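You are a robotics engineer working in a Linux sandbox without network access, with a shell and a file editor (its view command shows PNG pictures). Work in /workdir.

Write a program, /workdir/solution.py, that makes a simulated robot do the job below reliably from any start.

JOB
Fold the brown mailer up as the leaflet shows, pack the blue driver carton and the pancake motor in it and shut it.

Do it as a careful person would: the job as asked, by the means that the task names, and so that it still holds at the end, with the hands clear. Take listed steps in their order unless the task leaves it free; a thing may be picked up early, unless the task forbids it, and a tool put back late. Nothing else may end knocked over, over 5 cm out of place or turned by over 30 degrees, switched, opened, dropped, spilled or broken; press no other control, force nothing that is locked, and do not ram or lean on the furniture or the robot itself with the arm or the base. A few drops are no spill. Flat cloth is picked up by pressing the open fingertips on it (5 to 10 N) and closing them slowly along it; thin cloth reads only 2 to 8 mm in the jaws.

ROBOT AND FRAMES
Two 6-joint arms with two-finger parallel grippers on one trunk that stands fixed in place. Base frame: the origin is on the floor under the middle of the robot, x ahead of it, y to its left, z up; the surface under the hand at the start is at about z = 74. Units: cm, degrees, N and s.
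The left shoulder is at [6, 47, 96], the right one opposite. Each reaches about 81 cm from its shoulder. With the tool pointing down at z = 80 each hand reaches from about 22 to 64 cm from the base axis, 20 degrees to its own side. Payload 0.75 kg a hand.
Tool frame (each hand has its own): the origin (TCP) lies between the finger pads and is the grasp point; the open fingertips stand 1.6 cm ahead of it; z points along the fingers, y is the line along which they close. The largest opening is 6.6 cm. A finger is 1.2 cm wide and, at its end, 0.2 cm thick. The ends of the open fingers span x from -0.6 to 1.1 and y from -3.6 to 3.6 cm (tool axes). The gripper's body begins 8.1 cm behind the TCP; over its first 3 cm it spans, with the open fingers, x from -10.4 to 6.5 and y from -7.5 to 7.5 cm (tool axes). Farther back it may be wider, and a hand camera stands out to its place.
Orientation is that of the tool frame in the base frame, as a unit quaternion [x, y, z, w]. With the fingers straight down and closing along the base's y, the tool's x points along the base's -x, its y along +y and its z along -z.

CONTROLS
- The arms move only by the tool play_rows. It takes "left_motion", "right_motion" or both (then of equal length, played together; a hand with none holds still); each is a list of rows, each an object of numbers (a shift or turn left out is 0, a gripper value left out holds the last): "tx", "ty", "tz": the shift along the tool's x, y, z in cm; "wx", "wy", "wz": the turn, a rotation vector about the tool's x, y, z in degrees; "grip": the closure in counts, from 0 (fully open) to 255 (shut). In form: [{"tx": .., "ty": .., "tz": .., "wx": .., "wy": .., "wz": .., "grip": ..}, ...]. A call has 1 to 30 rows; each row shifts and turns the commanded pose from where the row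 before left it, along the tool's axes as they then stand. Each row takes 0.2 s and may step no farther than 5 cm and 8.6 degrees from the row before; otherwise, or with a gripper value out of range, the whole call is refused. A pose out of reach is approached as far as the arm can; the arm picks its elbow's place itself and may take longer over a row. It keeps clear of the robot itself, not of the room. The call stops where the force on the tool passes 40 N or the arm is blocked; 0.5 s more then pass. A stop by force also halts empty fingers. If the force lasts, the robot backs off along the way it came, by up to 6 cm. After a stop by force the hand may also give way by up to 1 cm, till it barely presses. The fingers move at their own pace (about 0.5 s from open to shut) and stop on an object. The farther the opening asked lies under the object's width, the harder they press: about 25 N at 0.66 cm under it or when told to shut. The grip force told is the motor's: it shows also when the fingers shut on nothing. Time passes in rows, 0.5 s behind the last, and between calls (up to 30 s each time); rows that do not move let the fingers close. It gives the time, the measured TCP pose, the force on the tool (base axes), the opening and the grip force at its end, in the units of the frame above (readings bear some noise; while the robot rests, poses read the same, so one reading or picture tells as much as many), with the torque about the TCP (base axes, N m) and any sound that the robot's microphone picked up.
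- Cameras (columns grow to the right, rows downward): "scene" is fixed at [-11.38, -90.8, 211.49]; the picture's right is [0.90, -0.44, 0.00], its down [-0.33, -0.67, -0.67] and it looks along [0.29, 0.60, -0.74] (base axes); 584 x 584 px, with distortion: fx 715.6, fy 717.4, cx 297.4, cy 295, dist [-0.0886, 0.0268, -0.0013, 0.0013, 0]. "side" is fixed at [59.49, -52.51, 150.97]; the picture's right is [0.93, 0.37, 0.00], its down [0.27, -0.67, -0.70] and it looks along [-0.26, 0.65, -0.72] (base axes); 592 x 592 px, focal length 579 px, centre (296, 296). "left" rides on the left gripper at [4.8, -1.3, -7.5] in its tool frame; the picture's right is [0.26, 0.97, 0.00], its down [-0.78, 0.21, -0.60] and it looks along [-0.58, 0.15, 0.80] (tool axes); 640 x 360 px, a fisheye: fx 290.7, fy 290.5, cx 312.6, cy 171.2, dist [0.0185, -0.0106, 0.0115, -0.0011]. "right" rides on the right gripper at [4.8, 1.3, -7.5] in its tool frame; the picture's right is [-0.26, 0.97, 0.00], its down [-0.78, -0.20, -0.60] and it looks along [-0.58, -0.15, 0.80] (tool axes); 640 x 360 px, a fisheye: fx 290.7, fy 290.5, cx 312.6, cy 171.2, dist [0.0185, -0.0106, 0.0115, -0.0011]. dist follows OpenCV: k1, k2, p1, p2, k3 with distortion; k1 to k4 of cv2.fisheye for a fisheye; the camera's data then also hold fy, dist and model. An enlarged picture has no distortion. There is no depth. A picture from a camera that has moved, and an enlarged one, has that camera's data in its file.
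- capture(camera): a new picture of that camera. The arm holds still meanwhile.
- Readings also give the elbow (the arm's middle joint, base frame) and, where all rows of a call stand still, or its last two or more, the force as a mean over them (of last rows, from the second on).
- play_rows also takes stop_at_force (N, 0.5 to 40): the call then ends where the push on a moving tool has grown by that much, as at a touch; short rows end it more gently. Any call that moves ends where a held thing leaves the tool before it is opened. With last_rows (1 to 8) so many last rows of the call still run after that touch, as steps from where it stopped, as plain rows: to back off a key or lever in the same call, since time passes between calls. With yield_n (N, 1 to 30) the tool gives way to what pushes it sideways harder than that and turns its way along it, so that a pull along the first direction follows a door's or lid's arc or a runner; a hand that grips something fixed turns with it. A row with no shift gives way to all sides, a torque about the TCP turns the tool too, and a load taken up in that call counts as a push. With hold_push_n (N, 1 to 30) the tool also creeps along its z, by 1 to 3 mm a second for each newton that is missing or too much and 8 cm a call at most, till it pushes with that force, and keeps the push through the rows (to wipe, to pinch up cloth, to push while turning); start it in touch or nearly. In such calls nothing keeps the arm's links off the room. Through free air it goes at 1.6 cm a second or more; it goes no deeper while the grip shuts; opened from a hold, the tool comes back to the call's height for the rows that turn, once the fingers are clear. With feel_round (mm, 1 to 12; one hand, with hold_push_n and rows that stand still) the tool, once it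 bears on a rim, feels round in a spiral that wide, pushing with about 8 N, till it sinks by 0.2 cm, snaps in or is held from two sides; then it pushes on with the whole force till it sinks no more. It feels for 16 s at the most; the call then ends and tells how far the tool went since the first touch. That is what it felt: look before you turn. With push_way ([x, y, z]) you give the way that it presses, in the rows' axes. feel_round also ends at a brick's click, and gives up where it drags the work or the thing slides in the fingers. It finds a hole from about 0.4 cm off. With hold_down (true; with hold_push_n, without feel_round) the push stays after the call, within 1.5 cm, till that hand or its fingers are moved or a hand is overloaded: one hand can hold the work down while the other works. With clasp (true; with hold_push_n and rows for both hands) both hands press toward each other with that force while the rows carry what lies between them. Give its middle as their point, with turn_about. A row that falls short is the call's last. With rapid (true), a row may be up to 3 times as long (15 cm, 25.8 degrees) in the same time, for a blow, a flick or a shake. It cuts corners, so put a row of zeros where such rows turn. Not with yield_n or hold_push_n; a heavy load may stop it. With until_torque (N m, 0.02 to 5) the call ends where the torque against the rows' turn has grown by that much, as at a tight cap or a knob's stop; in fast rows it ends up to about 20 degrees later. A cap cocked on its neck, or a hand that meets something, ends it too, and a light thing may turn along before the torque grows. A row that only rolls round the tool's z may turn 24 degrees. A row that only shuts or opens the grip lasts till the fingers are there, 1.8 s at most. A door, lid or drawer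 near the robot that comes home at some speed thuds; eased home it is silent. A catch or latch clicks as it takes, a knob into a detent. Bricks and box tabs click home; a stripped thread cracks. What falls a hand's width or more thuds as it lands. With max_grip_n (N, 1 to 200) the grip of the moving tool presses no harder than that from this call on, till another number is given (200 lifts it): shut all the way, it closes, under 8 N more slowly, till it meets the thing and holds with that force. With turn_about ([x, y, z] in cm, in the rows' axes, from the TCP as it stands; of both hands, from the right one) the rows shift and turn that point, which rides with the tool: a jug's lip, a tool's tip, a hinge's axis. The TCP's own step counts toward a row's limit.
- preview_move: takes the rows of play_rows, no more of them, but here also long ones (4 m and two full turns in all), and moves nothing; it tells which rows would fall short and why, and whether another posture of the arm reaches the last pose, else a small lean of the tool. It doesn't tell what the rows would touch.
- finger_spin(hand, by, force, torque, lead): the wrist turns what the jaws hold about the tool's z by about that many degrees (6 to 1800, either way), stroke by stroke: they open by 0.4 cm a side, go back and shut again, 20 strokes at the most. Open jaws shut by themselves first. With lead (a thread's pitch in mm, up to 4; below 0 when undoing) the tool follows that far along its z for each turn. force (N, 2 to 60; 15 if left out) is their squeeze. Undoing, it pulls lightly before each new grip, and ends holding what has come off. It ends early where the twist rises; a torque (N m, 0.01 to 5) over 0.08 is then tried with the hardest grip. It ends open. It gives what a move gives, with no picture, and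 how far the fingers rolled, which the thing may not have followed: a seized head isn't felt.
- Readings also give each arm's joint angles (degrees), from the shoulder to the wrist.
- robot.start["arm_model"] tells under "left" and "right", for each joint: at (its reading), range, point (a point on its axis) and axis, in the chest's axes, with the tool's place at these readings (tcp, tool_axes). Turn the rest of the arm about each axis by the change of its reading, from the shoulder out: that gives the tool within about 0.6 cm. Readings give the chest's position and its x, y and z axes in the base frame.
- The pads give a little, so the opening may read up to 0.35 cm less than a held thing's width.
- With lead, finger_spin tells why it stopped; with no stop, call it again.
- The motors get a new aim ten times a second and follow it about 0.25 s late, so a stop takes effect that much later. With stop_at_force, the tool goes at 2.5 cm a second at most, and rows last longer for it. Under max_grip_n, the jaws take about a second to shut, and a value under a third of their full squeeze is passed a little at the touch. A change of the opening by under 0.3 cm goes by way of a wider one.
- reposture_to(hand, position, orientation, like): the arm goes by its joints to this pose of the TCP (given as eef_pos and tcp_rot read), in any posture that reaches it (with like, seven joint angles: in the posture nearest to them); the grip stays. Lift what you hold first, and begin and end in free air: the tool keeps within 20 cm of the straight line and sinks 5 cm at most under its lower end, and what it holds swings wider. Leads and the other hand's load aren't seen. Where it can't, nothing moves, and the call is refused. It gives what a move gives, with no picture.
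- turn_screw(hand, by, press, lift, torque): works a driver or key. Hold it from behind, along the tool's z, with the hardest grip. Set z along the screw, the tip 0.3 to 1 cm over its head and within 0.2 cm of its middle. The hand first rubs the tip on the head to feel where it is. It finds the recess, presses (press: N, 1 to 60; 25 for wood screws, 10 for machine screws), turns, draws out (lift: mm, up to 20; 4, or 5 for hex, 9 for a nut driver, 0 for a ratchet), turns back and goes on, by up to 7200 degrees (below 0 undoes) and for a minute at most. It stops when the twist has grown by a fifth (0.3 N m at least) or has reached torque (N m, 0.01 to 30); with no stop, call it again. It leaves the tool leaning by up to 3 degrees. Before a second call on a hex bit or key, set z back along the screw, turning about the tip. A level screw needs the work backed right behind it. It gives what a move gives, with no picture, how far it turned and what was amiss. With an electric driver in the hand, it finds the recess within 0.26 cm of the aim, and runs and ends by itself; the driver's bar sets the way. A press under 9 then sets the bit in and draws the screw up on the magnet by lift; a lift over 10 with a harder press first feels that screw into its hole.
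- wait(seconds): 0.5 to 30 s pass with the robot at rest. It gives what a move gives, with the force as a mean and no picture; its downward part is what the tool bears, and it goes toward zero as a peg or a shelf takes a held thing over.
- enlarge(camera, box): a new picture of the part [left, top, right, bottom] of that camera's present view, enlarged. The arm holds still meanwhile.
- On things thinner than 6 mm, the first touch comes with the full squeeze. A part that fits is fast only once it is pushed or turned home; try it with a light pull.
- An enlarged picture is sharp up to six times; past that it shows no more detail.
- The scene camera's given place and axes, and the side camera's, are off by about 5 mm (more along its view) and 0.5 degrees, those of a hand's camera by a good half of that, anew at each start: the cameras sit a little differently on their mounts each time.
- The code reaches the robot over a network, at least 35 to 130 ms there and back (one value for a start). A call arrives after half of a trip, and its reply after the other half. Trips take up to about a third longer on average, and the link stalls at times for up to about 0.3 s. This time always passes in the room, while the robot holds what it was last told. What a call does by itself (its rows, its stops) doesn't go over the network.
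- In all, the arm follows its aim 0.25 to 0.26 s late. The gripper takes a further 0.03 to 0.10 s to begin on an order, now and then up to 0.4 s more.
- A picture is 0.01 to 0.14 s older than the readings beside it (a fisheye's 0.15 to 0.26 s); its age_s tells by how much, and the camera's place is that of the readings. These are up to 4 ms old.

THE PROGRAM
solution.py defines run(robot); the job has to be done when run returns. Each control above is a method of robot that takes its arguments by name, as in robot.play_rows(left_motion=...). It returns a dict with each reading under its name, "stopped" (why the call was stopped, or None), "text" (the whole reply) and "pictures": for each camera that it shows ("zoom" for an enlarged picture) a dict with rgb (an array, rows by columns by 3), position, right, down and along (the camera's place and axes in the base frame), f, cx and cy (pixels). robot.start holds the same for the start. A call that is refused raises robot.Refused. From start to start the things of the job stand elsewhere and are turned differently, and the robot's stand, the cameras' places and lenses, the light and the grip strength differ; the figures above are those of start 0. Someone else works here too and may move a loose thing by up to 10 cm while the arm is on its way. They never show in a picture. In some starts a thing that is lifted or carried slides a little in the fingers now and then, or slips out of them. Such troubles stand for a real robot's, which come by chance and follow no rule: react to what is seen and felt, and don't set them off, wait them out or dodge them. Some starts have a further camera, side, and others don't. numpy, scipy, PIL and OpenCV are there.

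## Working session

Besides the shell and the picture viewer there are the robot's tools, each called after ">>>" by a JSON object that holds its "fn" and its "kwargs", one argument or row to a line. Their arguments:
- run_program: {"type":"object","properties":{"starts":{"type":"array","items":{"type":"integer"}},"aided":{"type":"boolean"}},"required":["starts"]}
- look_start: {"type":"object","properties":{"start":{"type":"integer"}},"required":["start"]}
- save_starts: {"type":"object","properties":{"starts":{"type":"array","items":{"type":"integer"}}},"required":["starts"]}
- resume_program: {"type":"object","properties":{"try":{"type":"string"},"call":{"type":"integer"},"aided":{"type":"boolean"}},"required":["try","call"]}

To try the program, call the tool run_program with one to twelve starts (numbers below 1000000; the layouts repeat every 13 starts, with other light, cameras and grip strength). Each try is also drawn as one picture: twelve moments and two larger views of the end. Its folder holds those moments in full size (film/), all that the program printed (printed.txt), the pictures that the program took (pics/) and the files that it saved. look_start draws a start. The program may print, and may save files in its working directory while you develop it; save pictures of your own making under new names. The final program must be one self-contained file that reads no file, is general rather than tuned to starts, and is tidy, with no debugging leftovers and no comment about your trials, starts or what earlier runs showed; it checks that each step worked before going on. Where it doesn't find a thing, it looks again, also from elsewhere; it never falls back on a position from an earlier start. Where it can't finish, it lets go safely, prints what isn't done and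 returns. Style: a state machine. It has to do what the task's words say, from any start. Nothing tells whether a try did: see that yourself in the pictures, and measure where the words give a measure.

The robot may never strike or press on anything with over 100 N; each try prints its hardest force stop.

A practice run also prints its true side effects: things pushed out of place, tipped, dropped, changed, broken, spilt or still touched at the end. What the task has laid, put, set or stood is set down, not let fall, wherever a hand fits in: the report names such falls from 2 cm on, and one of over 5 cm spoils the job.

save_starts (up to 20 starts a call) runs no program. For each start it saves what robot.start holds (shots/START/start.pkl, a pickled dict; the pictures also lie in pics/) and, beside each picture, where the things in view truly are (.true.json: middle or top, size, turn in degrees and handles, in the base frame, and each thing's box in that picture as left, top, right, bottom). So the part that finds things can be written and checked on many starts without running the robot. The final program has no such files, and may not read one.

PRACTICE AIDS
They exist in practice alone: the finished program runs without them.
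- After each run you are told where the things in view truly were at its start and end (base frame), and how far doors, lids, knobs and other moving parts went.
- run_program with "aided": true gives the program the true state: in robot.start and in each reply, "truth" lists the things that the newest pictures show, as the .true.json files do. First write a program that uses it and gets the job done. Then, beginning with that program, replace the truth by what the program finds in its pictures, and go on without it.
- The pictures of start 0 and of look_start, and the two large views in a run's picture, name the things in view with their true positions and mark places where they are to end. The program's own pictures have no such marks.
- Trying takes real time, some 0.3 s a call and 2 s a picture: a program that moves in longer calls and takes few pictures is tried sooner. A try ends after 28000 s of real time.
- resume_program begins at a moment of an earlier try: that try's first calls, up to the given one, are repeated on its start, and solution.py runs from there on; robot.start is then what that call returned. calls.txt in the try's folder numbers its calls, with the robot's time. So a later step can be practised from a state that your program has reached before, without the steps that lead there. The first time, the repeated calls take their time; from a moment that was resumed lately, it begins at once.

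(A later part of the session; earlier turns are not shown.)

View /workdir/runs/105_start62/film.png

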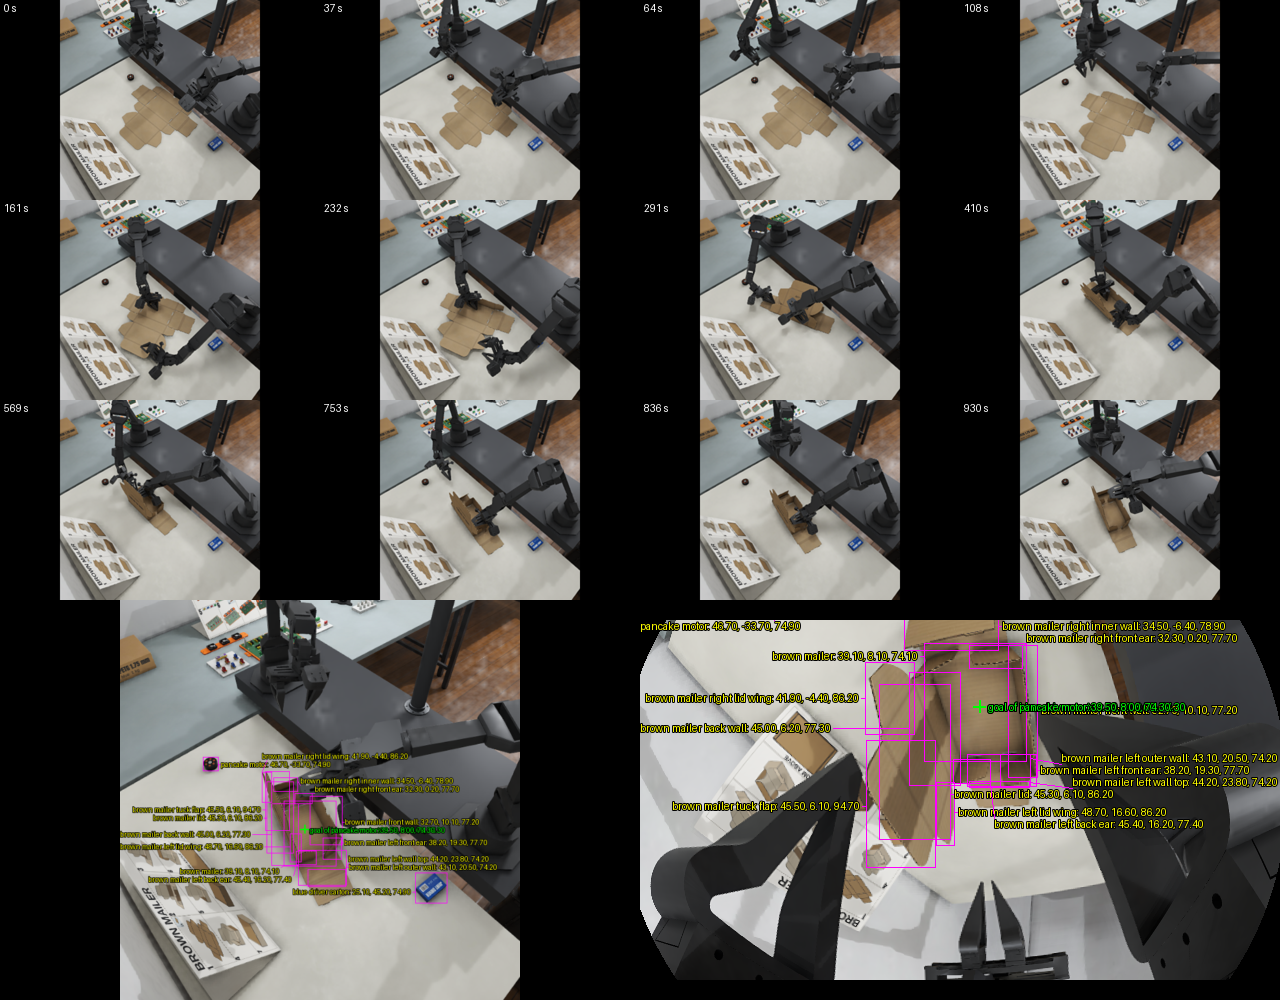

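```bash
cd /workdir && cat src/40_job.py | head -330
```

```text
# ---------------------------------------------------------------- the handwork

INSIDE = tilt(20, 8, 90)
CARRY = tilt(0, 8, 180)


class Hands(Eyes):
    """Each method makes one fold or move and leaves the hands free of it; the state machine looks and judges."""

    def press(self, hand, point, attitude, force, tip=TIP):
        """Set the tip down from just above the point and bear on it. Gives the height at which it stands."""
        self.go(hand, self.way(hand, point + 0.7 * UP, attitude, tip), 2, free=True)
        self.go(hand, [self.way(hand, point, attitude, tip), self.way(hand, point, attitude, tip, push=-force * UP)], 0.4, rest=1)
        self.show(f'pressed {self.where(hand, tip)}', (hand,))  #D
        return self.where(hand, tip)[2]

    def lift(self, hands, by):
        goals = {hand: self.arms[hand].goal for hand in hands}
        self.move({hand: [Way(goal.p + 0.3 * UP, goal.R), Way(goal.p + by * UP, goal.R)] for hand, goal in goals.items()}, 1.5, free=True)
        self.holder = None if self.holder in hands else self.holder

    def hold(self, hand, spot, attitude, brace=0, above=9):
        """Pin the card to the table with shut fingertips, braced by brace newtons along u."""
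        self.travel({hand: self.way(hand, vec(*spot, above), attitude, grip=SHUT)})
        self.press(hand, vec(*spot, CARD), attitude, 15)
        if brace:
            self.go(hand, self.way(hand, (*spot, CARD), attitude, push=(brace, 0, -15)))
        self.holder = hand
        self.box.angles["floor"] = 0

    def enter(self, hand):
        """Pin the floor between the standing walls."""
        self.travel({hand: self.way(hand, (-1.2, 24, 13), INSIDE, grip=SHUT)})
        self.hold(hand, (-1.2, 3.3), INSIDE, above=11)

    def leave(self):
        hand, self.holder = self.holder, None
        u, v, _ = self.where(hand)
        self.go(hand, [self.way(hand, point, INSIDE) for point in ((u, v, 0.8), (u, v, 10), (-1.2, 24, 13))], free=True)

    def let_go(self):
        """Set down what a hand still carries, clear of the mailer. Then draw both hands out along their fingers and raise them."""
        thing, self.load, self.holder = self.load, None, None
        if thing and self.arms[thing.hand].gap > 1:
            u, v, _ = self.where(thing.hand)
            if abs(v) < 16:
                self.go(thing.hand, [self.way(thing.hand, (u, out, 9), CARRY) for out in (v, 24)], free=True)
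            self.put_aside(thing, self.arms[thing.hand].pose[0][:2])
        paths = {}
        for hand, arm in self.arms.items():
            p, R = arm.pose
            out = p - 9 * R[:, 2] * (p[2] < TABLE + 26)
            paths[hand] = [Way(p - back * R[:, 2], R, closure(min(WIDE, arm.gap + 1))) for back in (0.2, 0.4, 0.6)]
            paths[hand] += [Way(out, R), Way(vec(*out[:2], max(out[2], TABLE + 27)), R)]
        self.move(paths, 1.5, free=True, max_grip_n=200)

    def drag(self, place):
        """Slide the blank by fingertips pressed on both side flaps."""
        def both(*spots):
            return {hand: [self.way(hand, spot[hand], tilt(12, -3), grip=SHUT) for spot in spots] for hand in HANDS}

        def above(z):
            return dict.fromkeys(HANDS, vec(1.5, 19.5, CARD + z))

        self.travel(both(above(10)))
        self.move(both(above(0.7)), 2, free=True)
        self.move(both(above(0)), 0.4, rest=4, hold_push_n=6)
        stuck = {hand: vec(*self.where(hand)[:2], CARD) for hand in HANDS}
        start, steps = self.box.place, []
        for share in (0.25, 0.5, 0.75, 1):
            self.box.place = start + share * (place - start)
            steps.append(both(stuck))
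        self.move({hand: [step[hand][0] for step in steps] for hand in HANDS}, 0.35, rest=2, hold_push_n=6)
        beyond = {hand: stuck[hand] + np.clip(stuck[hand] - self.where(hand), -1.5, 1.5) * (1, 1, 0) for hand in HANDS}
        self.show(f'dragged {beyond["left"]-stuck["left"]} {beyond["right"]-stuck["right"]}')  #D
        self.move(both(beyond, beyond, beyond, stuck), 0.2, hold_push_n=6)
        self.lift(HANDS, 6)

    def shove(self, place):
        """Slide the folded box between fingertips that clasp its side walls."""
        def clasp(out, z=3.2, force=0):
            return {hand: self.claw(hand, 10 + out, z, 58, 0, inward=force) for hand in HANDS}

        self.travel(clasp(12, 11))
        self.move(clasp(1), 2, free=True)
        steps, start = [clasp(0), clasp(0, force=7)], self.box.place
        for share in (0.25, 0.5, 0.75, 1):
            self.box.place = start + share * (place - start)
            steps.append(clasp(0, force=7))
        self.move({hand: [step[hand] for step in steps + [clasp(0), clasp(1)]] for hand in HANDS}, 0.3)
        self.move(clasp(12, 11), free=True)

    def hook(self, hand, pivot, axis, edge, heading, follow, force):
        """Start a flat flap by friction: a fingertip slides along the table into its edge, pushes on it and goes up.

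        Gives the poses along the flap's arc, in which the hand turns with it for follow degrees.
        """
        pivot, outward, edge = vec(*pivot, 0), vec(cos(heading), sin(heading), 0), vec(*edge, 0)
        attitude, finger = turn(8 * np.cross(UP, outward)) @ tilt(spin=heading - 88), pad(WIDE)
        start = edge + 0.9 * outward

        def raised(angle, push, out=0):
            Q = turn(axis * angle)
            return self.way(hand, pivot + Q @ (edge + out * outward - pivot), turn(axis * min(angle, follow)) @ attitude, finger,
                            push=Q @ (min(1, angle / 15) * UP / 5 - outward) * push)

        self.travel({hand: self.way(hand, start + 5 * UP, attitude, finger, OPEN)})
        edge[2] = self.press(hand, start, attitude, 3, finger)
        self.go(hand, [self.way(hand, edge, attitude, finger, push=-down * UP - inward * outward)
                       for down, inward in ((4, 5), (4, 9), (12, 4), (7, force), (0, force))], 0.2)
        self.show(f'at edge {self.where(hand, finger)}', (hand,))  #D
        edge[:2] += outward[:2] * np.clip((self.where(hand, finger) - edge) @ outward, -0.3, 0.6)
        self.go(hand, raised(np.degrees(2 / np.linalg.norm(np.cross(axis, edge - pivot))), force), 0.25)
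        self.show(f'started {self.where(hand, finger)}', (hand,))  #D
        return raised

    def crease_back(self):
        """Bend the back wall a little, by the lid's wing, so that the lid stays off the table."""
        self.hold("right", (0, -0.5), tilt(25, 14), brace=3)
        raised = self.hook("left", (5.9, 0), PANELS["back"].axis, (22.65, 9.9), 19.5, 90, 8)
        self.go("left", [raised(a, 7) for a in (12, 18, 24, 29, 33)], 0.6, rest=12)
        self.show('top', ("left",))  #D
        self.go("left", [raised(24, 4), raised(14, 2), raised(10, 0, 1), raised(24, 0, 2)], 1.5, free=True)
        self.lift(["right"], 8)
        self.box.angles["back"] = 6

    def under_lid(self, angle, v=6.5, along=0):
        """The open left hand straddling the tuck's edge, on its way round the back wall's crease."""
        lean = [np.interp(angle, (0, 100, 150), ends) for ends in ((60, 60, 46), (0, 0, -28), (0, -80, -90))]
        point = vec(5.9 + 19.5 * cos(angle), v, 19.5 * sin(angle))
        return self.way("left", point, tilt(*lean), pad(WIDE), OPEN, along * vec(-sin(angle), 0, cos(angle)))

    def lift_lid(self, top):
        """Bend the back wall by the lid from below, while the other hand pins the floor."""
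        low = max(1.2, self.box.angles["back"] - 8)
        self.travel({"left": self.under_lid(low + 15, 15)})
        self.hold("right", (-1, 0), tilt(30, 8))
        self.go("left", [self.under_lid(low, 11), self.under_lid(low)], 1.5, free=True)
        self.go("left", [self.under_lid(a, along=1.3) for a in np.linspace(low + 10, top, 6)], 2, rest=10)
        self.go("left", [self.under_lid(a) for a in np.linspace(top - 10, 0.75 * top - 23, 4)], 2, free=True)
        self.box.angles["back"] = 0.65 * (top - 27)

    def deepen_back(self):
        self.lift_lid(51)
        self.go("left", [self.under_lid(10), self.under_lid(10, 13)], 2, free=True)
        self.lift(HANDS, 8)

    def raise_front(self):
        """Pressing the raised lid down rocks the blank's front off the table; a finger goes under and brings the wall round."""
        hand, finger = "right", pad(-WIDE)

        def arc(angle, r, along=0):
            attitude = tilt(np.interp(angle, (70, 150), (6, 28)), np.interp(angle, (0, 40, 100, 150), (20, 22, 10, 2)), -90)
            point = vec(-5.9 - r * cos(angle), 7, r * sin(angle))
            return self.way(hand, point, attitude, finger, OPEN, along * vec(sin(angle), 0, cos(angle)))

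        bend, front = self.box.angles["back"], self.box.angles["front"]
        spot, attitude = vec(3, -3, CARD), tilt(40, -14)
        if front < 20:
            self.travel({hand: arc(20, 7.6), "left": self.way("left", (14, 2, 3 + 9 * sin(bend)), tilt(15, 5), grip=SHUT)})
            self.go("left", self.way("left", (14, 2, 1 + 8 * sin(bend)), tilt(15, 5)), free=True)
            self.go("left", [self.way("left", (14, 2, CARD), tilt(15, 5), push=-f * UP) for f in (0, 6)], 0.6)
            reach = 6.2 - 8.4 * sin(min(bend, 13) - 2.3)
            self.go(hand, [arc(3, 6.6), arc(3, reach)], 1, rest=1)
            self.show(f'under {self.where(hand, finger)}')  #D
            self.lift(["left"], 6)
            self.go("left", self.way("left", spot + 5 * UP, attitude))
            start = [arc(8, min(reach, 5.3), 3), arc(22, 5.1, 4), arc(40, 5.1, 4)]
        else:
            self.travel({hand: arc(front - 15, 10), "left": self.way("left", spot + 9 * UP, attitude, grip=SHUT)})
            start = [arc(front - 15, 5.2), arc(front, 5.2, 3)]
        self.go("left", self.way("left", spot + 1.5 * UP, attitude), free=True)
        self.go("left", [self.way("left", spot, attitude, push=-8 * UP), self.way("left", spot, attitude, push=(-2, 0, -15))], 0.4)
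        self.go(hand, start, 0.5)
        self.go(hand, [arc(a, 5.2, 4.5) for a in np.linspace(max(55, front + 10), 130, 7)], 1)
        self.go(hand, [arc(139, 5.2, 6), arc(147, 5.2, 8)], 0.5)
        self.call("wait", seconds=5)
        self.show(f'bent {self.where(hand, finger)}')  #D
        self.go(hand, [arc(a, 5.2) for a in (140, 125, 110, 95, 80, 72)] + [arc(76, 11)], 1.2, free=True)
        self.lift(["left"], 8)
        self.box.angles.update({"floor": 14, "back": 15, "front": 86, "left front ear": -20, "right front ear": -20})

    def pin_flap(self):
        self.hold("right", (0, 15), tilt(45))

    def raise_back(self):
        """Carry the lid over. The holding hand has to make room for it on the way."""
        hand, arc, bend = "left", self.under_lid, self.box.angles["back"]
        if bend < 25:
            self.lift_lid(66)
            self.lift(["right"], 2)
            self.go("right", self.way("right", (0, 15, 2), tilt(45)), free=True)
            self.press("right", vec(0, 15, CARD), tilt(45), 15)
            self.holder = "right"
        else:
            self.travel({hand: arc(bend + 7, 15)})
            self.go(hand, [arc(bend - 8, 11), arc(bend - 8)], 1.5, free=True)
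            self.pin_flap()
        self.go(hand, [arc(a, along=min(1.3, (a - 30) / 30)) for a in np.linspace(max(35, bend), 100, 7)], 2)
        self.go(hand, [arc(a, along=1.4) for a in np.linspace(110, 146, 5)], 2)
        self.call("wait", seconds=5)
        self.show('over')  #D
        self.go(hand, [arc(a) for a in np.linspace(135, 72, 7)] + [arc(72, 19)], 3, free=True)
        self.box.angles.update(back=76, lid=4)

    def overbend_back(self):
        """Press the back wall far over from behind, so that it springs back no farther than upright."""
        hand = "left"

        def arc(angle, force=0, r=5.4, v=2):
            lean = [np.interp(angle, (75, 100, 150), ends) for ends in ((25, 25, 10), (-56, -42, -20))]
            point = self.box.spot("back", 5.9 + r, v, -CARD / 2, back=angle)
            slope = np.interp(angle, (80, 135), (35, 80))
            return self.way(hand, point, tilt(*lean, -30), grip=SHUT, push=-force * vec(cos(slope), 0, sin(slope)))

        bend = self.box.angles["back"]
        if not self.holder:
            self.pin_flap()
        self.travel({hand: [self.way(hand, (6, 24, 20), tilt(25, -20, -40), grip=SHUT), arc(bend - 18, 0, 15, 20)]})
        self.go(hand, [arc(bend - 18, 0, 15), arc(bend - 16)], 3, free=True)
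        self.go(hand, [arc(a, f) for a, f in ((85, 1), (100, 3), (115, 4), (130, 6))], 0.6)
        self.go(hand, [arc(a, f) for a, f in ((140, 10), (152, 14))], 0.4)
        self.call("wait", seconds=5)
        self.show(f'over {self.where(hand)}')  #D
        self.go(hand, [arc(a, f) for a, f in ((140, 3), (125, 1), (110, 0), (95, 0), (72, 0))], 0.8)
        self.go(hand, [arc(65, 0, 15), arc(65, 0, 15, 20)], 3, free=True)
        self.travel({hand: self.way(hand, (6, 24, 20), tilt(25, -20, -40))})
        self.lift(["right"], 6)
        self.box.angles.update({"back": 84, "left back ear": -12, "right back ear": -12})

    def fold_ear(self, hand, wall):
        """Sweep an ear round with shut fingers, well past the square, so that it stays about square."""
        ear, m, u = f"left {wall} ear", *((1, 8.6) if wall == "back" else (-1, -9.6))

        def arc(angle, along=0, clear=0, aside=0):
            point, ahead = (self.box.spot(ear, u, 13.8, z, **{ear: angle}) for z in (-CARD, 1 - CARD))
            push = along * (ahead - point)
            point += clear * vec(m * cos(max(0, angle)), sin(max(0, angle)), 0) + aside * vec(0, 1, 0.25)
            attitude = tilt(61, np.interp(angle, (0, 60, 150), (-2, 8, 17)), -72) if m > 0 else tilt(63, -12, -85)
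            return self.way(hand, point, attitude, grip=SHUT, push=push)

        start = self.box.angles[f"{hand} {wall} ear"]
        clear = 2 - 1.3 * sin(min(0, start))
        self.travel({hand: arc(start, 0, clear, 8)})
        self.go(hand, arc(start, 0, clear), 2, free=True)
        self.go(hand, [arc(a, 1.7) for a in np.linspace(start + 8, 152, 11)], 1)
        self.call("wait", seconds=4)
        self.show('bent')  #D
        self.go(hand, [arc(130), arc(105), arc(80), arc(72, aside=1), arc(72, aside=10)], 2, free=True)
        self.box.angles[f"{hand} {wall} ear"] = 86

    def crease_side(self, hand):
        """Bend the inner wall up a little, so that a finger can get under the side flap."""
        raised = self.hook(hand, (0, 16.48), vec(1, 0, 0), (0.4, 23.0), 90, 0, 12)
        self.go(hand, [raised(24, 12), raised(34, 12), raised(44, 11), raised(53, 10)], 0.25, rest=8)
        self.show('top', (hand,))  #D
        self.go(hand, [raised(42, 8), raised(30, 4), raised(28, 0, 1), raised(35, 0, 6)], 0.6, free=True)
        self.box.angles[hand + " inner"] = 24

    def square(self, hand, wall):
        """Nudge a wall upright again from outside, the back one by the lid's wing: folding its ears has opened it."""
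        m, r, v, attitude, over = (1, 13.3, 12, tilt(70, -15), 96) if wall == "back" else (-1, 4.5, 8.4, tilt(50), 90)

        def arc(angle, v=v):
            return self.way(hand, (m * (6.5 + r * cos(angle)), v, r * sin(angle)), attitude, grip=SHUT)

        start, station = min(65, self.box.angles[wall] - 18), self.way(hand, (m * 9, 21, 9), attitude, grip=SHUT)
        self.travel({hand: station})
        self.go(hand, [arc(start, v + 5), arc(start)], 3, free=True)
        self.go(hand, [arc(start + 15), arc(over)], r / 8, rest=2)
        self.go(hand, [arc(80), arc(65)], r / 10)
        self.go(hand, [arc(60, v + 5), station], 3, free=True)
        self.box.angles[wall] = 87

    def claw(self, hand, v, z, out=62, gap=3.2, down=0, inward=0):
        """The hand that works on a side wall from outside; v and z place its upper finger."""
        return self.way(hand, (-0.6, v, z), tilt(out, 6), pad(-gap), closure(gap), vec(0, -inward, -down))

    def roll_side(self, hand):
        """One hand raises the side flap and backs it, the other rolls the inner wall down till its tabs click."""
        roller = other(hand)

        def outside(*pose, **push):
            return self.claw(hand, *pose, **push)

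        def inside(v, z, outward=0, down=0):
            return self.way(roller, (-0.9, -v, z), tilt(29, 9, 90), TIP + (0.5, 0, 0), push=(0, -outward, -down))

        if self.box.angles[hand + " outer"] < 30:
            before = outside(24.3, 1.3, 50, 0)
            under = (21.7, 0.9, 50), (20.4, 2.2, 50), (18.7, 1.4, 50), (17.4, 3.6, 55), (15.9, 5.9, 58)
            rising = [outside(v, z, out, 0) for v, z, out in under] + [outside(13.3, 7.9), outside(10, 9), outside(7.6, 8.6)]
        else:
            before = outside(17, 7, gap=5.2)
            rising = [outside(v, z, gap=5.2) for v, z in ((12.7, 7), (10, 8.4), (7.7, 9))]
        self.travel({hand: outside(26, 10, 50, 0)})
        self.go(hand, before, 2, free=True)
        self.go(hand, rising + [outside(8.2, 7.3, down=5)], 0.8)
        self.peek('up')  #D
        self.holder = None
        self.go(roller, [self.way(roller, (-1.2, 3.3, z), INSIDE) for z in (0.6, 4)] + [inside(0, 10), inside(6.2, 9.8)], 2, free=True)
        self.move({hand: [outside(8.2, 7.3, down=5), outside(8.2, 7, down=8), outside(8.3, 6.9, down=8, inward=2),
                          outside(8.3, 6.9, down=8, inward=5), outside(8.3, 6.9, down=5, inward=8)],
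                   roller: [inside(6.2, 6.5, 0, 3), inside(6.3, 4.8, 1, 3), inside(7.2, 3.1, 2, 3),
                            inside(8.3, 2.1, 5, 3), inside(9, 1.5, 8, 3)]}, 0.4, rest=3)
        self.move({hand: outside(8.3, 6.9, down=3, inward=5), roller: inside(9, 0.75, 6, 15)}, 0.3, rest=3)
        self.peek('rolled')  #D
        self.go(hand, [outside(8.6, 7.8), outside(11, 9), outside(11, 9, gap=0)], 1.5)
        self.seat_side(hand, 58, [inside(9, 1.3, 4), inside(9, 1.3, 10)])
        away = [self.way(roller, point, INSIDE) for point in ((-1.2, 4, 13), (-1.2, 24, 14))]
        self.go(roller, [inside(8.4, 1), inside(6.5, 2), inside(2, 9), *away], 2, free=True)
        self.seat_side(hand, 50)
        for name, angle in (("outer", 90), ("top", 93), ("inner", 86), ("front ear", 90), ("back ear", 90)):
            self.box.angles[f"{hand} {name}"] = angle

    def seat_side(self, hand, out, nudge=()):
        """Press on the wall's top, which drives the tabs into the floor. Till they click, the other hand nudges the wall's foot."""
        def pressing(*forces):
            return [self.claw(hand, 8.6, 6.8, out, 0, down) for down in forces]

        self.go(hand, self.claw(hand, 8.6, 8, out, 0), 1.5, free=True)
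        self.go(hand, pressing(10, 25), 0.4, rest=10)
        for _ in range(2):
            if nudge and self.heard.count("click") < 2:
                self.show('no click')  #D
                self.move({hand: pressing(12, 9), other(hand): nudge}, 0.3, rest=3)
                self.go(hand, pressing(25), 0.4, rest=8)
        self.show('seated')  #D
```

```bash
cd /workdir && sed -n '1,4p;66,128p' runs/105_start62/out.txt | cut -c1-330; echo; grep -A11 -e '^--- rolling the right' runs/105_start61/out.txt | cut -c1-260;  grep -A11 -e '^--- rolling the right' runs/105_start63/out.txt | cut -c1-260; cat dev/dbg.py
```

```text
--- finding the mailer 1
cal [30.98  8.19  6.36] [0.63 0.43 1.24 1.27 0.74 0.35 1.37 1.11 1.92 0.83 1.09 1.17 0.74 0.38 1.19 0.39] 
 [-0.86 -0.19  0.12  3.6  -0.66 -4.14 -0.26 -0.07 -0.04 -0.08 -0.2   0.05  0.02 -0.02 -0.    0.    0.18  0.01 -0.3   0.05  0.02] 
 [-0.27  0.04 -0.02  0.09  0.95 -0.2  -0.16  0.23  0.03 -0.23 -0.27 -0.02  0.01 -0.04 -0.02 -0.   -0.18 -0.07  0.04 -0.07 -0.  ]
[202 434s] pressed [-1.17  3.25  0.47] | l e=[ 0.03 -0.05  0.16] F=[-4  5 22]
[205 440s 460r] LOOK14 [36.31  0.36  0.74] d[ 0.05 -0.35  0.08] err fit 354/405/0 F=75 B=77
--- folding the right front ear 1
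[209 457s] bent | l e=[ 0.07 -0.09  0.15] F=[-3  5 22] | r e=[-0.2  -0.07 -0.18] F=[3 1 2]
[213 463s 483r] LOOK15 [36.35  0.35  0.71] d[ 0.05 -0.01 -0.03] err fit 367/417/0 F=72 B=77 Rfe=89
--- folding the right back ear 1
[217 479s] bent | l e=[ 0.06 -0.14  0.15] F=[-2  5 22] | r e=[ 0.13 -0.21 -0.18] F=[-3 -4  4]
[221 485s 508r] LOOK16 [36.38  0.31  0.72] d[ 0.02 -0.05  0.01] err fit 371/433/0 F=72 B=76 Rbe=87
--- creasing the right flap 1
[224 493s] pressed [ 0.42 23.99 -0.04] | r e=[ 0.05 -0.1  -0.03] F=[ 2  1 12]
[225 497s] at edge [ 0.25 22.77  0.03] | r e=[-0.15  0.22  0.07] F=[ -3 -14   5]
[226 500s] started [ 0.34 22.57  1.69] | r e=[-0.04 -0.12 -0.23] F=[  0 -12  -4]
[227 505s] top | r e=[-0.01 -0.3  -0.12] F=[-1 -9  2]
[233 517s 539r] LOOK17 [36.42  0.38  0.75] d[0.05 0.08 0.04] err fit 485/560/0 Ri=20
--- squaring the front wall for the right one 1
--- squaring the back wall for the right one 1
[246 545s 567r] LOOK18 [36.49  0.37  1.03] d[ 0.06 -0.02  0.28] err fit 382/431/0 F=86 B=87
--- rolling the right wall 1
[250 560s] up  | l e=[ 0.21 -0.11  0.14] F=[ 0  2 21] | r e=[ 0.4  -0.22  0.39] F=[ 2  1 10]
[253 571s] rolled  | l e=[ 0.28 -0.27  0.03] F=[-3 11 17] | r e=[ 0.31 -0.79 -0.66] F=[ 1 -6  1]
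[256 578s] no click | l e=[ 0.1  -0.45  0.02] F=[-1  8 14] | r e=[-0.21 -0.04 -0.16] F=[-6 -8 31]
[258 584s] no click | l e=[-0.11 -0.52  0.42] F=[ 5 -3 -4] | r e=[-0.18 -0.07 -0.15] F=[-4 -4 29]
[260 590s] seated | l e=[-0.2  -0.51  0.56] F=[ 4  1 -5] | r e=[-0.14 -0.05 -0.14] F=[-2 -3 28]
[264 606s] seated | l e=[-0.04 -0.01 -0.02] F=[ 6 -3 -3] | r e=[-0.11  0.21 -0.18] F=[ 0  4 22]
[269 616s 634r] LOOK19 [37.62 -1.59  3.74] d[ 1.13 -1.96  2.7 ] err fit 663/796/1 F=86 B=85 Ro=51 Rt=42 Ri=68
[273 632s] pressed [-1.23  3.09  0.47] | l e=[-0.01 -0.2   0.17] F=[-3  4 21]
[276 633s 646r] LOOK20 [37.72 -1.8   3.81] d[ 0.1  -0.21  0.07] err fit 376/420/0 F=86 B=85
--- rolling the right wall 2
[279 644s] up  | l e=[-0.   -0.21  0.16] F=[-3  3 21] | r e=[ 0.04 -0.4  -0.44] F=[-3 -3  5]
[282 655s] rolled  | l e=[ 1.07  0.27 -0.24] F=[ 6 -2 13] | r e=[-1.21  0.42 -1.23] F=[ 0 -1 -4]
[285 662s] no click | l e=[ 1.07  0.28 -0.24] F=[ 6 -1 12] | r e=[-1.22 -0.91 -2.82] F=[2 1 3]
[287 668s] no click | l e=[-1.53 -1.3   0.85] F=[ 0  2 -6] | r e=[-1.05 -1.   -2.68] F=[ 2 -1  4]
[289 674s] seated | l e=[-1.12 -1.19  1.01] F=[ 2 -2 -5] | r e=[-1.01 -0.93 -2.58] F=[-1 -2  6]
[293 690s] seated | l e=[-0.18  0.08 -0.03] F=[ 2 -3 -3] | r e=[-0.94 -1.05 -2.68] F=[1 1 3]
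poor fit [ 72.15 631.22 823.94]
[298 700s 701r] LOOK21 [39.9   9.94 -8.66] d[  2.18  11.74 -12.46] err fit 552/695/0 F=78 B=82 Ro=23 Rt=52 Ri=81
[302 718s] pressed [-1.25  3.19  0.45] | l e=[-0.06 -0.1   0.14] F=[-5  5 24]
[305 720s 713r] LOOK22 [39.95  9.87 -8.62] d[ 0.06 -0.06  0.04] err fit 350/425/0 F=77 B=82
--- squaring the front wall for the right one 2
--- squaring the back wall for the right one 2
[318 748s 738r] LOOK23 [40.27  9.97 -7.15] d[0.31 0.1  1.48] err fit 361/430/0 F=84 B=87
--- rolling the right wall 3
[322 762s] up  | l e=[ 0.18 -0.02  0.16] F=[-1  2 21] | r e=[0.82 0.64 2.08] F=[ 1  2 19]
[325 774s] rolled  | l e=[0.79 0.2  0.03] F=[-1 10 18] | r e=[0.76 0.74 2.42] F=[ 1 -3 18]
[328 781s] no click | l e=[ 0.33 -0.26  0.05] F=[ 1  4 15] | r e=[-0.89 -0.95 -3.4 ] F=[1 4 4]
[330 787s] no click | l e=[-0.72 -1.14  0.53] F=[ 5  0 -8] | r e=[-0.9  -1.03 -3.46] F=[-1 -2  7]
[332 793s] seated | l e=[-0.83 -1.06  0.61] F=[ 6 -3 -7] | r e=[-0.88 -1.03 -3.59] F=[ 0 -1  6]
[336 809s] seated | l e=[ 0.01  0.09 -0.  ] F=[ 5  0 -2] | r e=[-0.78 -0.65 -2.43] F=[ 0  0 13]
[341 819s 802r] LOOK24 [ 39.51   9.08 -10.88] d[-0.76 -0.89 -3.73] err fit 709/859/0 F=76 B=86 Ro=12 Rt=29 Ri=74
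[345 834s] pressed [-1.09  3.11  0.5 ] | l e=[ 0.07 -0.2   0.19] F=[-2  2 20]
[348 836s 816r] LOOK25 [ 39.65   8.94 -10.84] d[ 0.13 -0.15  0.04] err fit 392/459/0 F=77 B=86
--- rolling the right wall 4
[352 851s] up  | l e=[ 0.1  -0.19  0.18] F=[ 0  1 20] | r e=[0.53 0.68 2.  ] F=[-2 -2 21]
[355 862s] rolled  | l e=[0.7  0.68 0.04] F=[-8 22 24] | r e=[0.78 0.64 2.34] F=[ -5 -12  24]
[358 870s] no click | l e=[ 0.1  -0.4   0.06] F=[ 1  4 15] | r e=[-1.2  -1.06 -3.48] F=[2 4 4]
[360 875s] no click | l e=[-0.77 -1.15  0.66] F=[ 6 -3 -7] | r e=[-1.07 -1.04 -3.42] F=[0 0 7]
[362 881s] seated | l e=[-0.89 -1.18  0.81] F=[ 2  1 -8] | r e=[-0.86 -1.19 -3.43] F=[-1  0  7]
[366 897s] seated | l e=[ 0.05 -0.09  0.15] F=[ 2 -1 -3] | r e=[-0.84 -0.75 -2.54] F=[ 0  0 10]
[371 907s 887r] LOOK26 [ 39.36   7.64 -18.21] d[-0.29 -1.29 -7.37] err fit 697/846/0 F=75 B=86 Ro=12 Rt=30 Ri=71
[375 922s] pressed [-1.04  3.26  0.47] | l e=[ 0.14 -0.08  0.17] F=[-3  3 21]
[378 924s 898r] LOOK27 [ 39.43   7.56 -18.18] d[ 0.07 -0.09  0.03] err fit 388/465/0 F=75 B=85
--- rolling the right wall 5
GAVE UP rolling the right wall 923.7 898

--- rolling the right wall 1
[236 534s] up  | l e=[ 0.15 -0.04  0.22] F=[-1  2 21] | r e=[ 0.39 -0.27  0.36] F=[ 1 -1 11]
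[239 546s] rolled  | l e=[0.28 0.01 0.15] F=[-2  9 18] | r e=[-0.12 -0.37 -0.55] F=[ 2 -3  0]
   NOTE 242 heard: click, click
[242 553s] seated | l e=[ 0.04 -0.3   0.13] F=[ 0  5 16] | r e=[-0.16 -0.06 -0.3 ] F=[ 0  0 25]
[246 568s] seated | l e=[-0.19  0.01 -0.01] F=[ 4 -3 -4] | r e=[-0.15 -0.09 -0.34] F=[-1 -1 24]
[251 578s 623r] LOOK18 [36.42  0.18 -0.57] d[ 0.12 -0.11 -1.89] err fit 685/775/0 F=89 B=86 Ro=90 Rt=92 Ri=89
[255 593s] pressed [-1.21  3.23  0.52] | r e=[-0.01  0.07  0.21] F=[-1 -1 22]
[258 594s 635r] LOOK19 [36.49  0.32 -0.63] d[ 0.07  0.14 -0.05] err fit 374/406/0 F=86 B=86
--- creasing the left flap 1
[261 601s] pressed [ 0.39 23.97  0.06] | l e=[0.02 0.08 0.07] F=[ 2  0 14]
[262 606s] at edge [ 0.38 22.8   0.08] | l e=[-0.03 -0.2   0.02] F=[-4 12  5]
--- rolling the right wall 1
[270 603s] up  | l e=[ 0.24 -0.27  0.32] F=[ 1  0 22] | r e=[ 0.44 -0.23  0.32] F=[ 1  0 11]
[273 615s] rolled  | l e=[ 0.73 -0.18  0.27] F=[-3 11 19] | r e=[-0.18 -0.36 -0.57] F=[ 0 -5  1]
   NOTE 276 heard: click, click
[276 622s] seated | l e=[ 0.75 -0.22  0.27] F=[-1  8 19] | r e=[-0.15 -0.12 -0.24] F=[-2 -2 24]
[280 638s] seated | l e=[ 0.04 -0.02 -0.13] F=[ 5 -3 -2] | r e=[-0.12 -0.14 -0.42] F=[-1  1 22]
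[285 648s 642r] LOOK20 [36.16  0.49  1.06] d[ 0.1  -0.21 -1.61] err fit 596/711/0 F=86 B=85 Ro=90 Rt=97 Ri=80
[289 664s] pressed [-1.24  3.24  0.42] | r e=[-0.04  0.06  0.12] F=[-6 -7 21]
[292 665s 654r] LOOK21 [36.29  0.79  1.09] d[0.13 0.3  0.03] err fit 314/373/0 F=85 B=86
--- creasing the left flap 1
[295 672s] pressed [ 0.31 23.91  0.12] | l e=[-0.07  0.01  0.12] F=[ 0  0 13]
[296 677s] at edge [ 0.22 22.89  0.12] | l e=[-0.17 -0.12 -0.01] F=[-7 13  2]

LONG={'front wall':'front','back wall':'back','lid':'lid','tuck flap':'tuck'}
for s_ in HANDS:
    for a_,b_ in (('front ear','front ear'),('back ear','back ear'),('outer wall','outer'),('wall top','top'),('inner wall','inner'),('lid wing','wing')): LONG[s_+' '+a_]=s_+' '+b_
SHORT={n:(n[0].upper()+''.join(w[0] for w in n.split()[1:]) if n not in('lid','tuck','floor') else n) for n in HINGES}
PEEK=True; OVERRIDE=False; RESUME=None; UNTIL=None; STRICT=False
def pack_view(v): return ({**v.shot,'rgb':cv2.imencode('.png',v.shot['rgb'])[1]},v.eye,v.axes)
class Dev(Job):
    def __init__(s,robot):
        s.T={}; s.n=0; s.A={}; s.moving=set(); robot.job=s; s.gauge=None; s.t0=time.time(); s.points=[]; s.looks=0; s.seen={}
        Job.__init__(s,robot); s.note(robot.start)
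        global RESUME
        if isinstance(RESUME,list): RESUME=min(RESUME,key=lambda R:sum(np.abs(s.arms[h].q-R['arms'][h]['q_goal']).sum() for h in HANDS))
    def note(s,r):
        s.fresh={t['name'].replace('brown mailer ',''):t for t in r.get('truth',[])}; s.T.update(s.fresh); s.t=r.get('time_s',getattr(s,'t',0))
        if r.get('pictures'): s.seen.update({LONG[n]:t['now'] for n,t in s.fresh.items() if 'now' in t}); s.A.update(s.seen)
    def call(s,name,**k):
        if name not in('capture','enlarge'): s.seen={}
        r=Job.call(s,name,**k); s.n+=1; s.note(r)
        if r['stopped']: print('STOP',s.n,r['stopped'][:150])
        for l in r['text'].split('\n'):
            if 'sound' in l or 'click' in l or 'thud' in l or 'short' in l or 'heard' in l: print('   NOTE',s.n,l[:200])
        return r
    def move(s,*a,**k):
        s.swinging=k.get('swing',False); return Job.move(s,*a,**k)
    def show(s,tag,hs=HANDS):
        print(f'[{s.n} {s.t:.0f}s] {tag}',*[f'| {h[0]} e={s.arms[h].pose[0]-s.arms[h].goal[0]} F={s.arms[h].force.round().astype(int)}' for h in hs])
    def true_place(s):
        m=s.T['brown mailer']; p=vec(*m['centre'][:2],m['yaw']+90)
        if s.gauge is None: s.gauge=s.box.place.copy(),p
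        e,t=s.gauge; return vec(*(e[:2]+(rz(e[2]-t[2])@vec(*(p-t)[:2],0))[:2]),p[2]+e[2]-t[2])
    def truth(s):
        if 'brown mailer' not in s.T: return ''
        return f"{s.true_place()} t{s.T['brown mailer']['tilt']} "+' '.join(f'{SHORT[n]}={a:.0f}' for n,a in s.seen.items() if abs(a)>1.5)
    def peek(s,tag):
        if PEEK and not MOCK: s.overview(s.box.point(2,0,7),17)
        s.show(tag+' '+s.truth())
    def learn_arms(s,aside):
        Job.learn_arms(s,aside)
        if 'brown mailer' in s.T: s.true_place()
    def sighting(s,hand):
        s.last=Job.sighting(s,hand); return s.last
    def dump_last(s,thing,place):
        print('inspect',thing.name,place); s.looks+=1; pickle.dump(dict(views=[pack_view(s.last.view)],thing=thing.name,box=(s.box.place,s.box.angles)),open(f'thing{s.looks:02d}.pkl','wb'))
    def make_out(s,views):
        box,loose=s.box,s.loose; t0=time.time(); b=Job.make_out(s,views); s.looks+=1; aided='brown mailer' in s.T
        pickle.dump(dict(views=[pack_view(v) for v in views],prior=(box.place,box.angles),loose=loose,est=(b.place,b.angles),true=(s.true_place(),dict(s.seen)) if aided else None,what=s.what),open(f'look{s.looks:02d}.pkl','wb'))
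        ag=agreement(views,b)[1:].sum(0); err={n:b.angles[n]-a for n,a in s.seen.items()}
        print(f'[{s.n} {s.t:.0f}s {time.time()-s.t0:.0f}r] LOOK{s.looks} {b.place} d{b.place-box.place} err{b.place-s.true_place() if aided else ""} fit {ag[0]:.0f}/{ag[1]:.0f}/{ag[2]:.0f}',
              ' '.join(f'{SHORT[n]}={b.angles[n]:.0f}'+(f'({err[n]:+.0f})' if abs(err.get(n,0))>1.5 else '') for n in HINGES if n in loose or abs(err.get(n,0))>2.5))
        if aided and OVERRIDE and (np.abs((b.place-s.true_place())/(.5,.5,2)).max()>1 or any(abs(e)>(4 if n=='back' else 10) for n,e in err.items())):
            print('OVERRIDE',s.truth()); b=Mailer(*s.true_place(),{**b.angles,**s.seen})
        return b
    def fits(s,views,box):
        ok=Job.fits(views,box)
        if not ok and OVERRIDE and s.gauge: print('would not fit',agreement(views,box).sum(0)); return True
        return ok
    what=''
    def attempt(s,what,most=4,loose=()):
        s.what=what
        if STRICT and what.startswith('getting over'): raise GiveUp('strict')
        if UNTIL and what.startswith(UNTIL): raise GiveUp('until')
        Job.attempt(s,what,most,loose)
    def checkpoint(s,state):
        if MOCK: return
        s.points.append(dict(n=s.n+(RESUME['n'] if RESUME else 0),state=state.__name__,box=(s.box.place.tolist(),{k:float(v) for k,v in s.box.angles.items()}),holder=s.holder,tries=dict(s.tries),clicked=list(s.clicked),packed=[t.name for t in s.packed],places={t.name:p.tolist() for t,p in s.places.items()},
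            fix=[a.tolist() for a in s.scene_fix],gauge=s.gauge and [a.tolist() for a in s.gauge],
            arms={h:{k:(getattr(a,k).tolist() if k!='command' else [c.tolist() for c in a.command]) for k in('cal','lag','cov','way','run','command','q_goal','push')} for h,a in s.arms.items()}))
        pickle.dump(s.points,open('points.pkl','wb'))
    def calibrate(s):
        if not RESUME: return Job.calibrate(s)
        R=RESUME; s.box=Mailer(*R['box'][0],R['box'][1]); s.holder=R['holder']; s.tries=Counter(R['tries']); s.clicked=set(R['clicked']); s.packed={t for t in(MOTOR,CARTON) if t.name in R.get('packed',[])}; s.places={t:np.array(R['places'][t.name]) for t in(MOTOR,CARTON) if t.name in R['places']}
        s.scene_fix=tuple(map(np.array,R['fix'])); s.gauge=R['gauge'] and tuple(map(np.array,R['gauge']))
        for h,a in s.arms.items():
            for k,v in R['arms'][h].items(): setattr(a,k,np.array(v) if k!='command' else tuple(map(np.array,v)))
        s.scene=View(s.call('capture',camera='scene')['pictures']['scene'])
        if s.tries['placing the blank']: s.loose={'front':(0,100),'back':(0,100)}; s.look()
        return getattr(s,R['state'])
def run(robot):
    job=Dev(robot)
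    try: job.work(); print('DONE',job.t,round(time.time()-job.t0),job.truth())
    except GiveUp as reason:
        print('GAVE UP',reason,job.t,round(time.time()-job.t0))
        if not STRICT and not UNTIL and not MOCK: job.give_up(reason)
```

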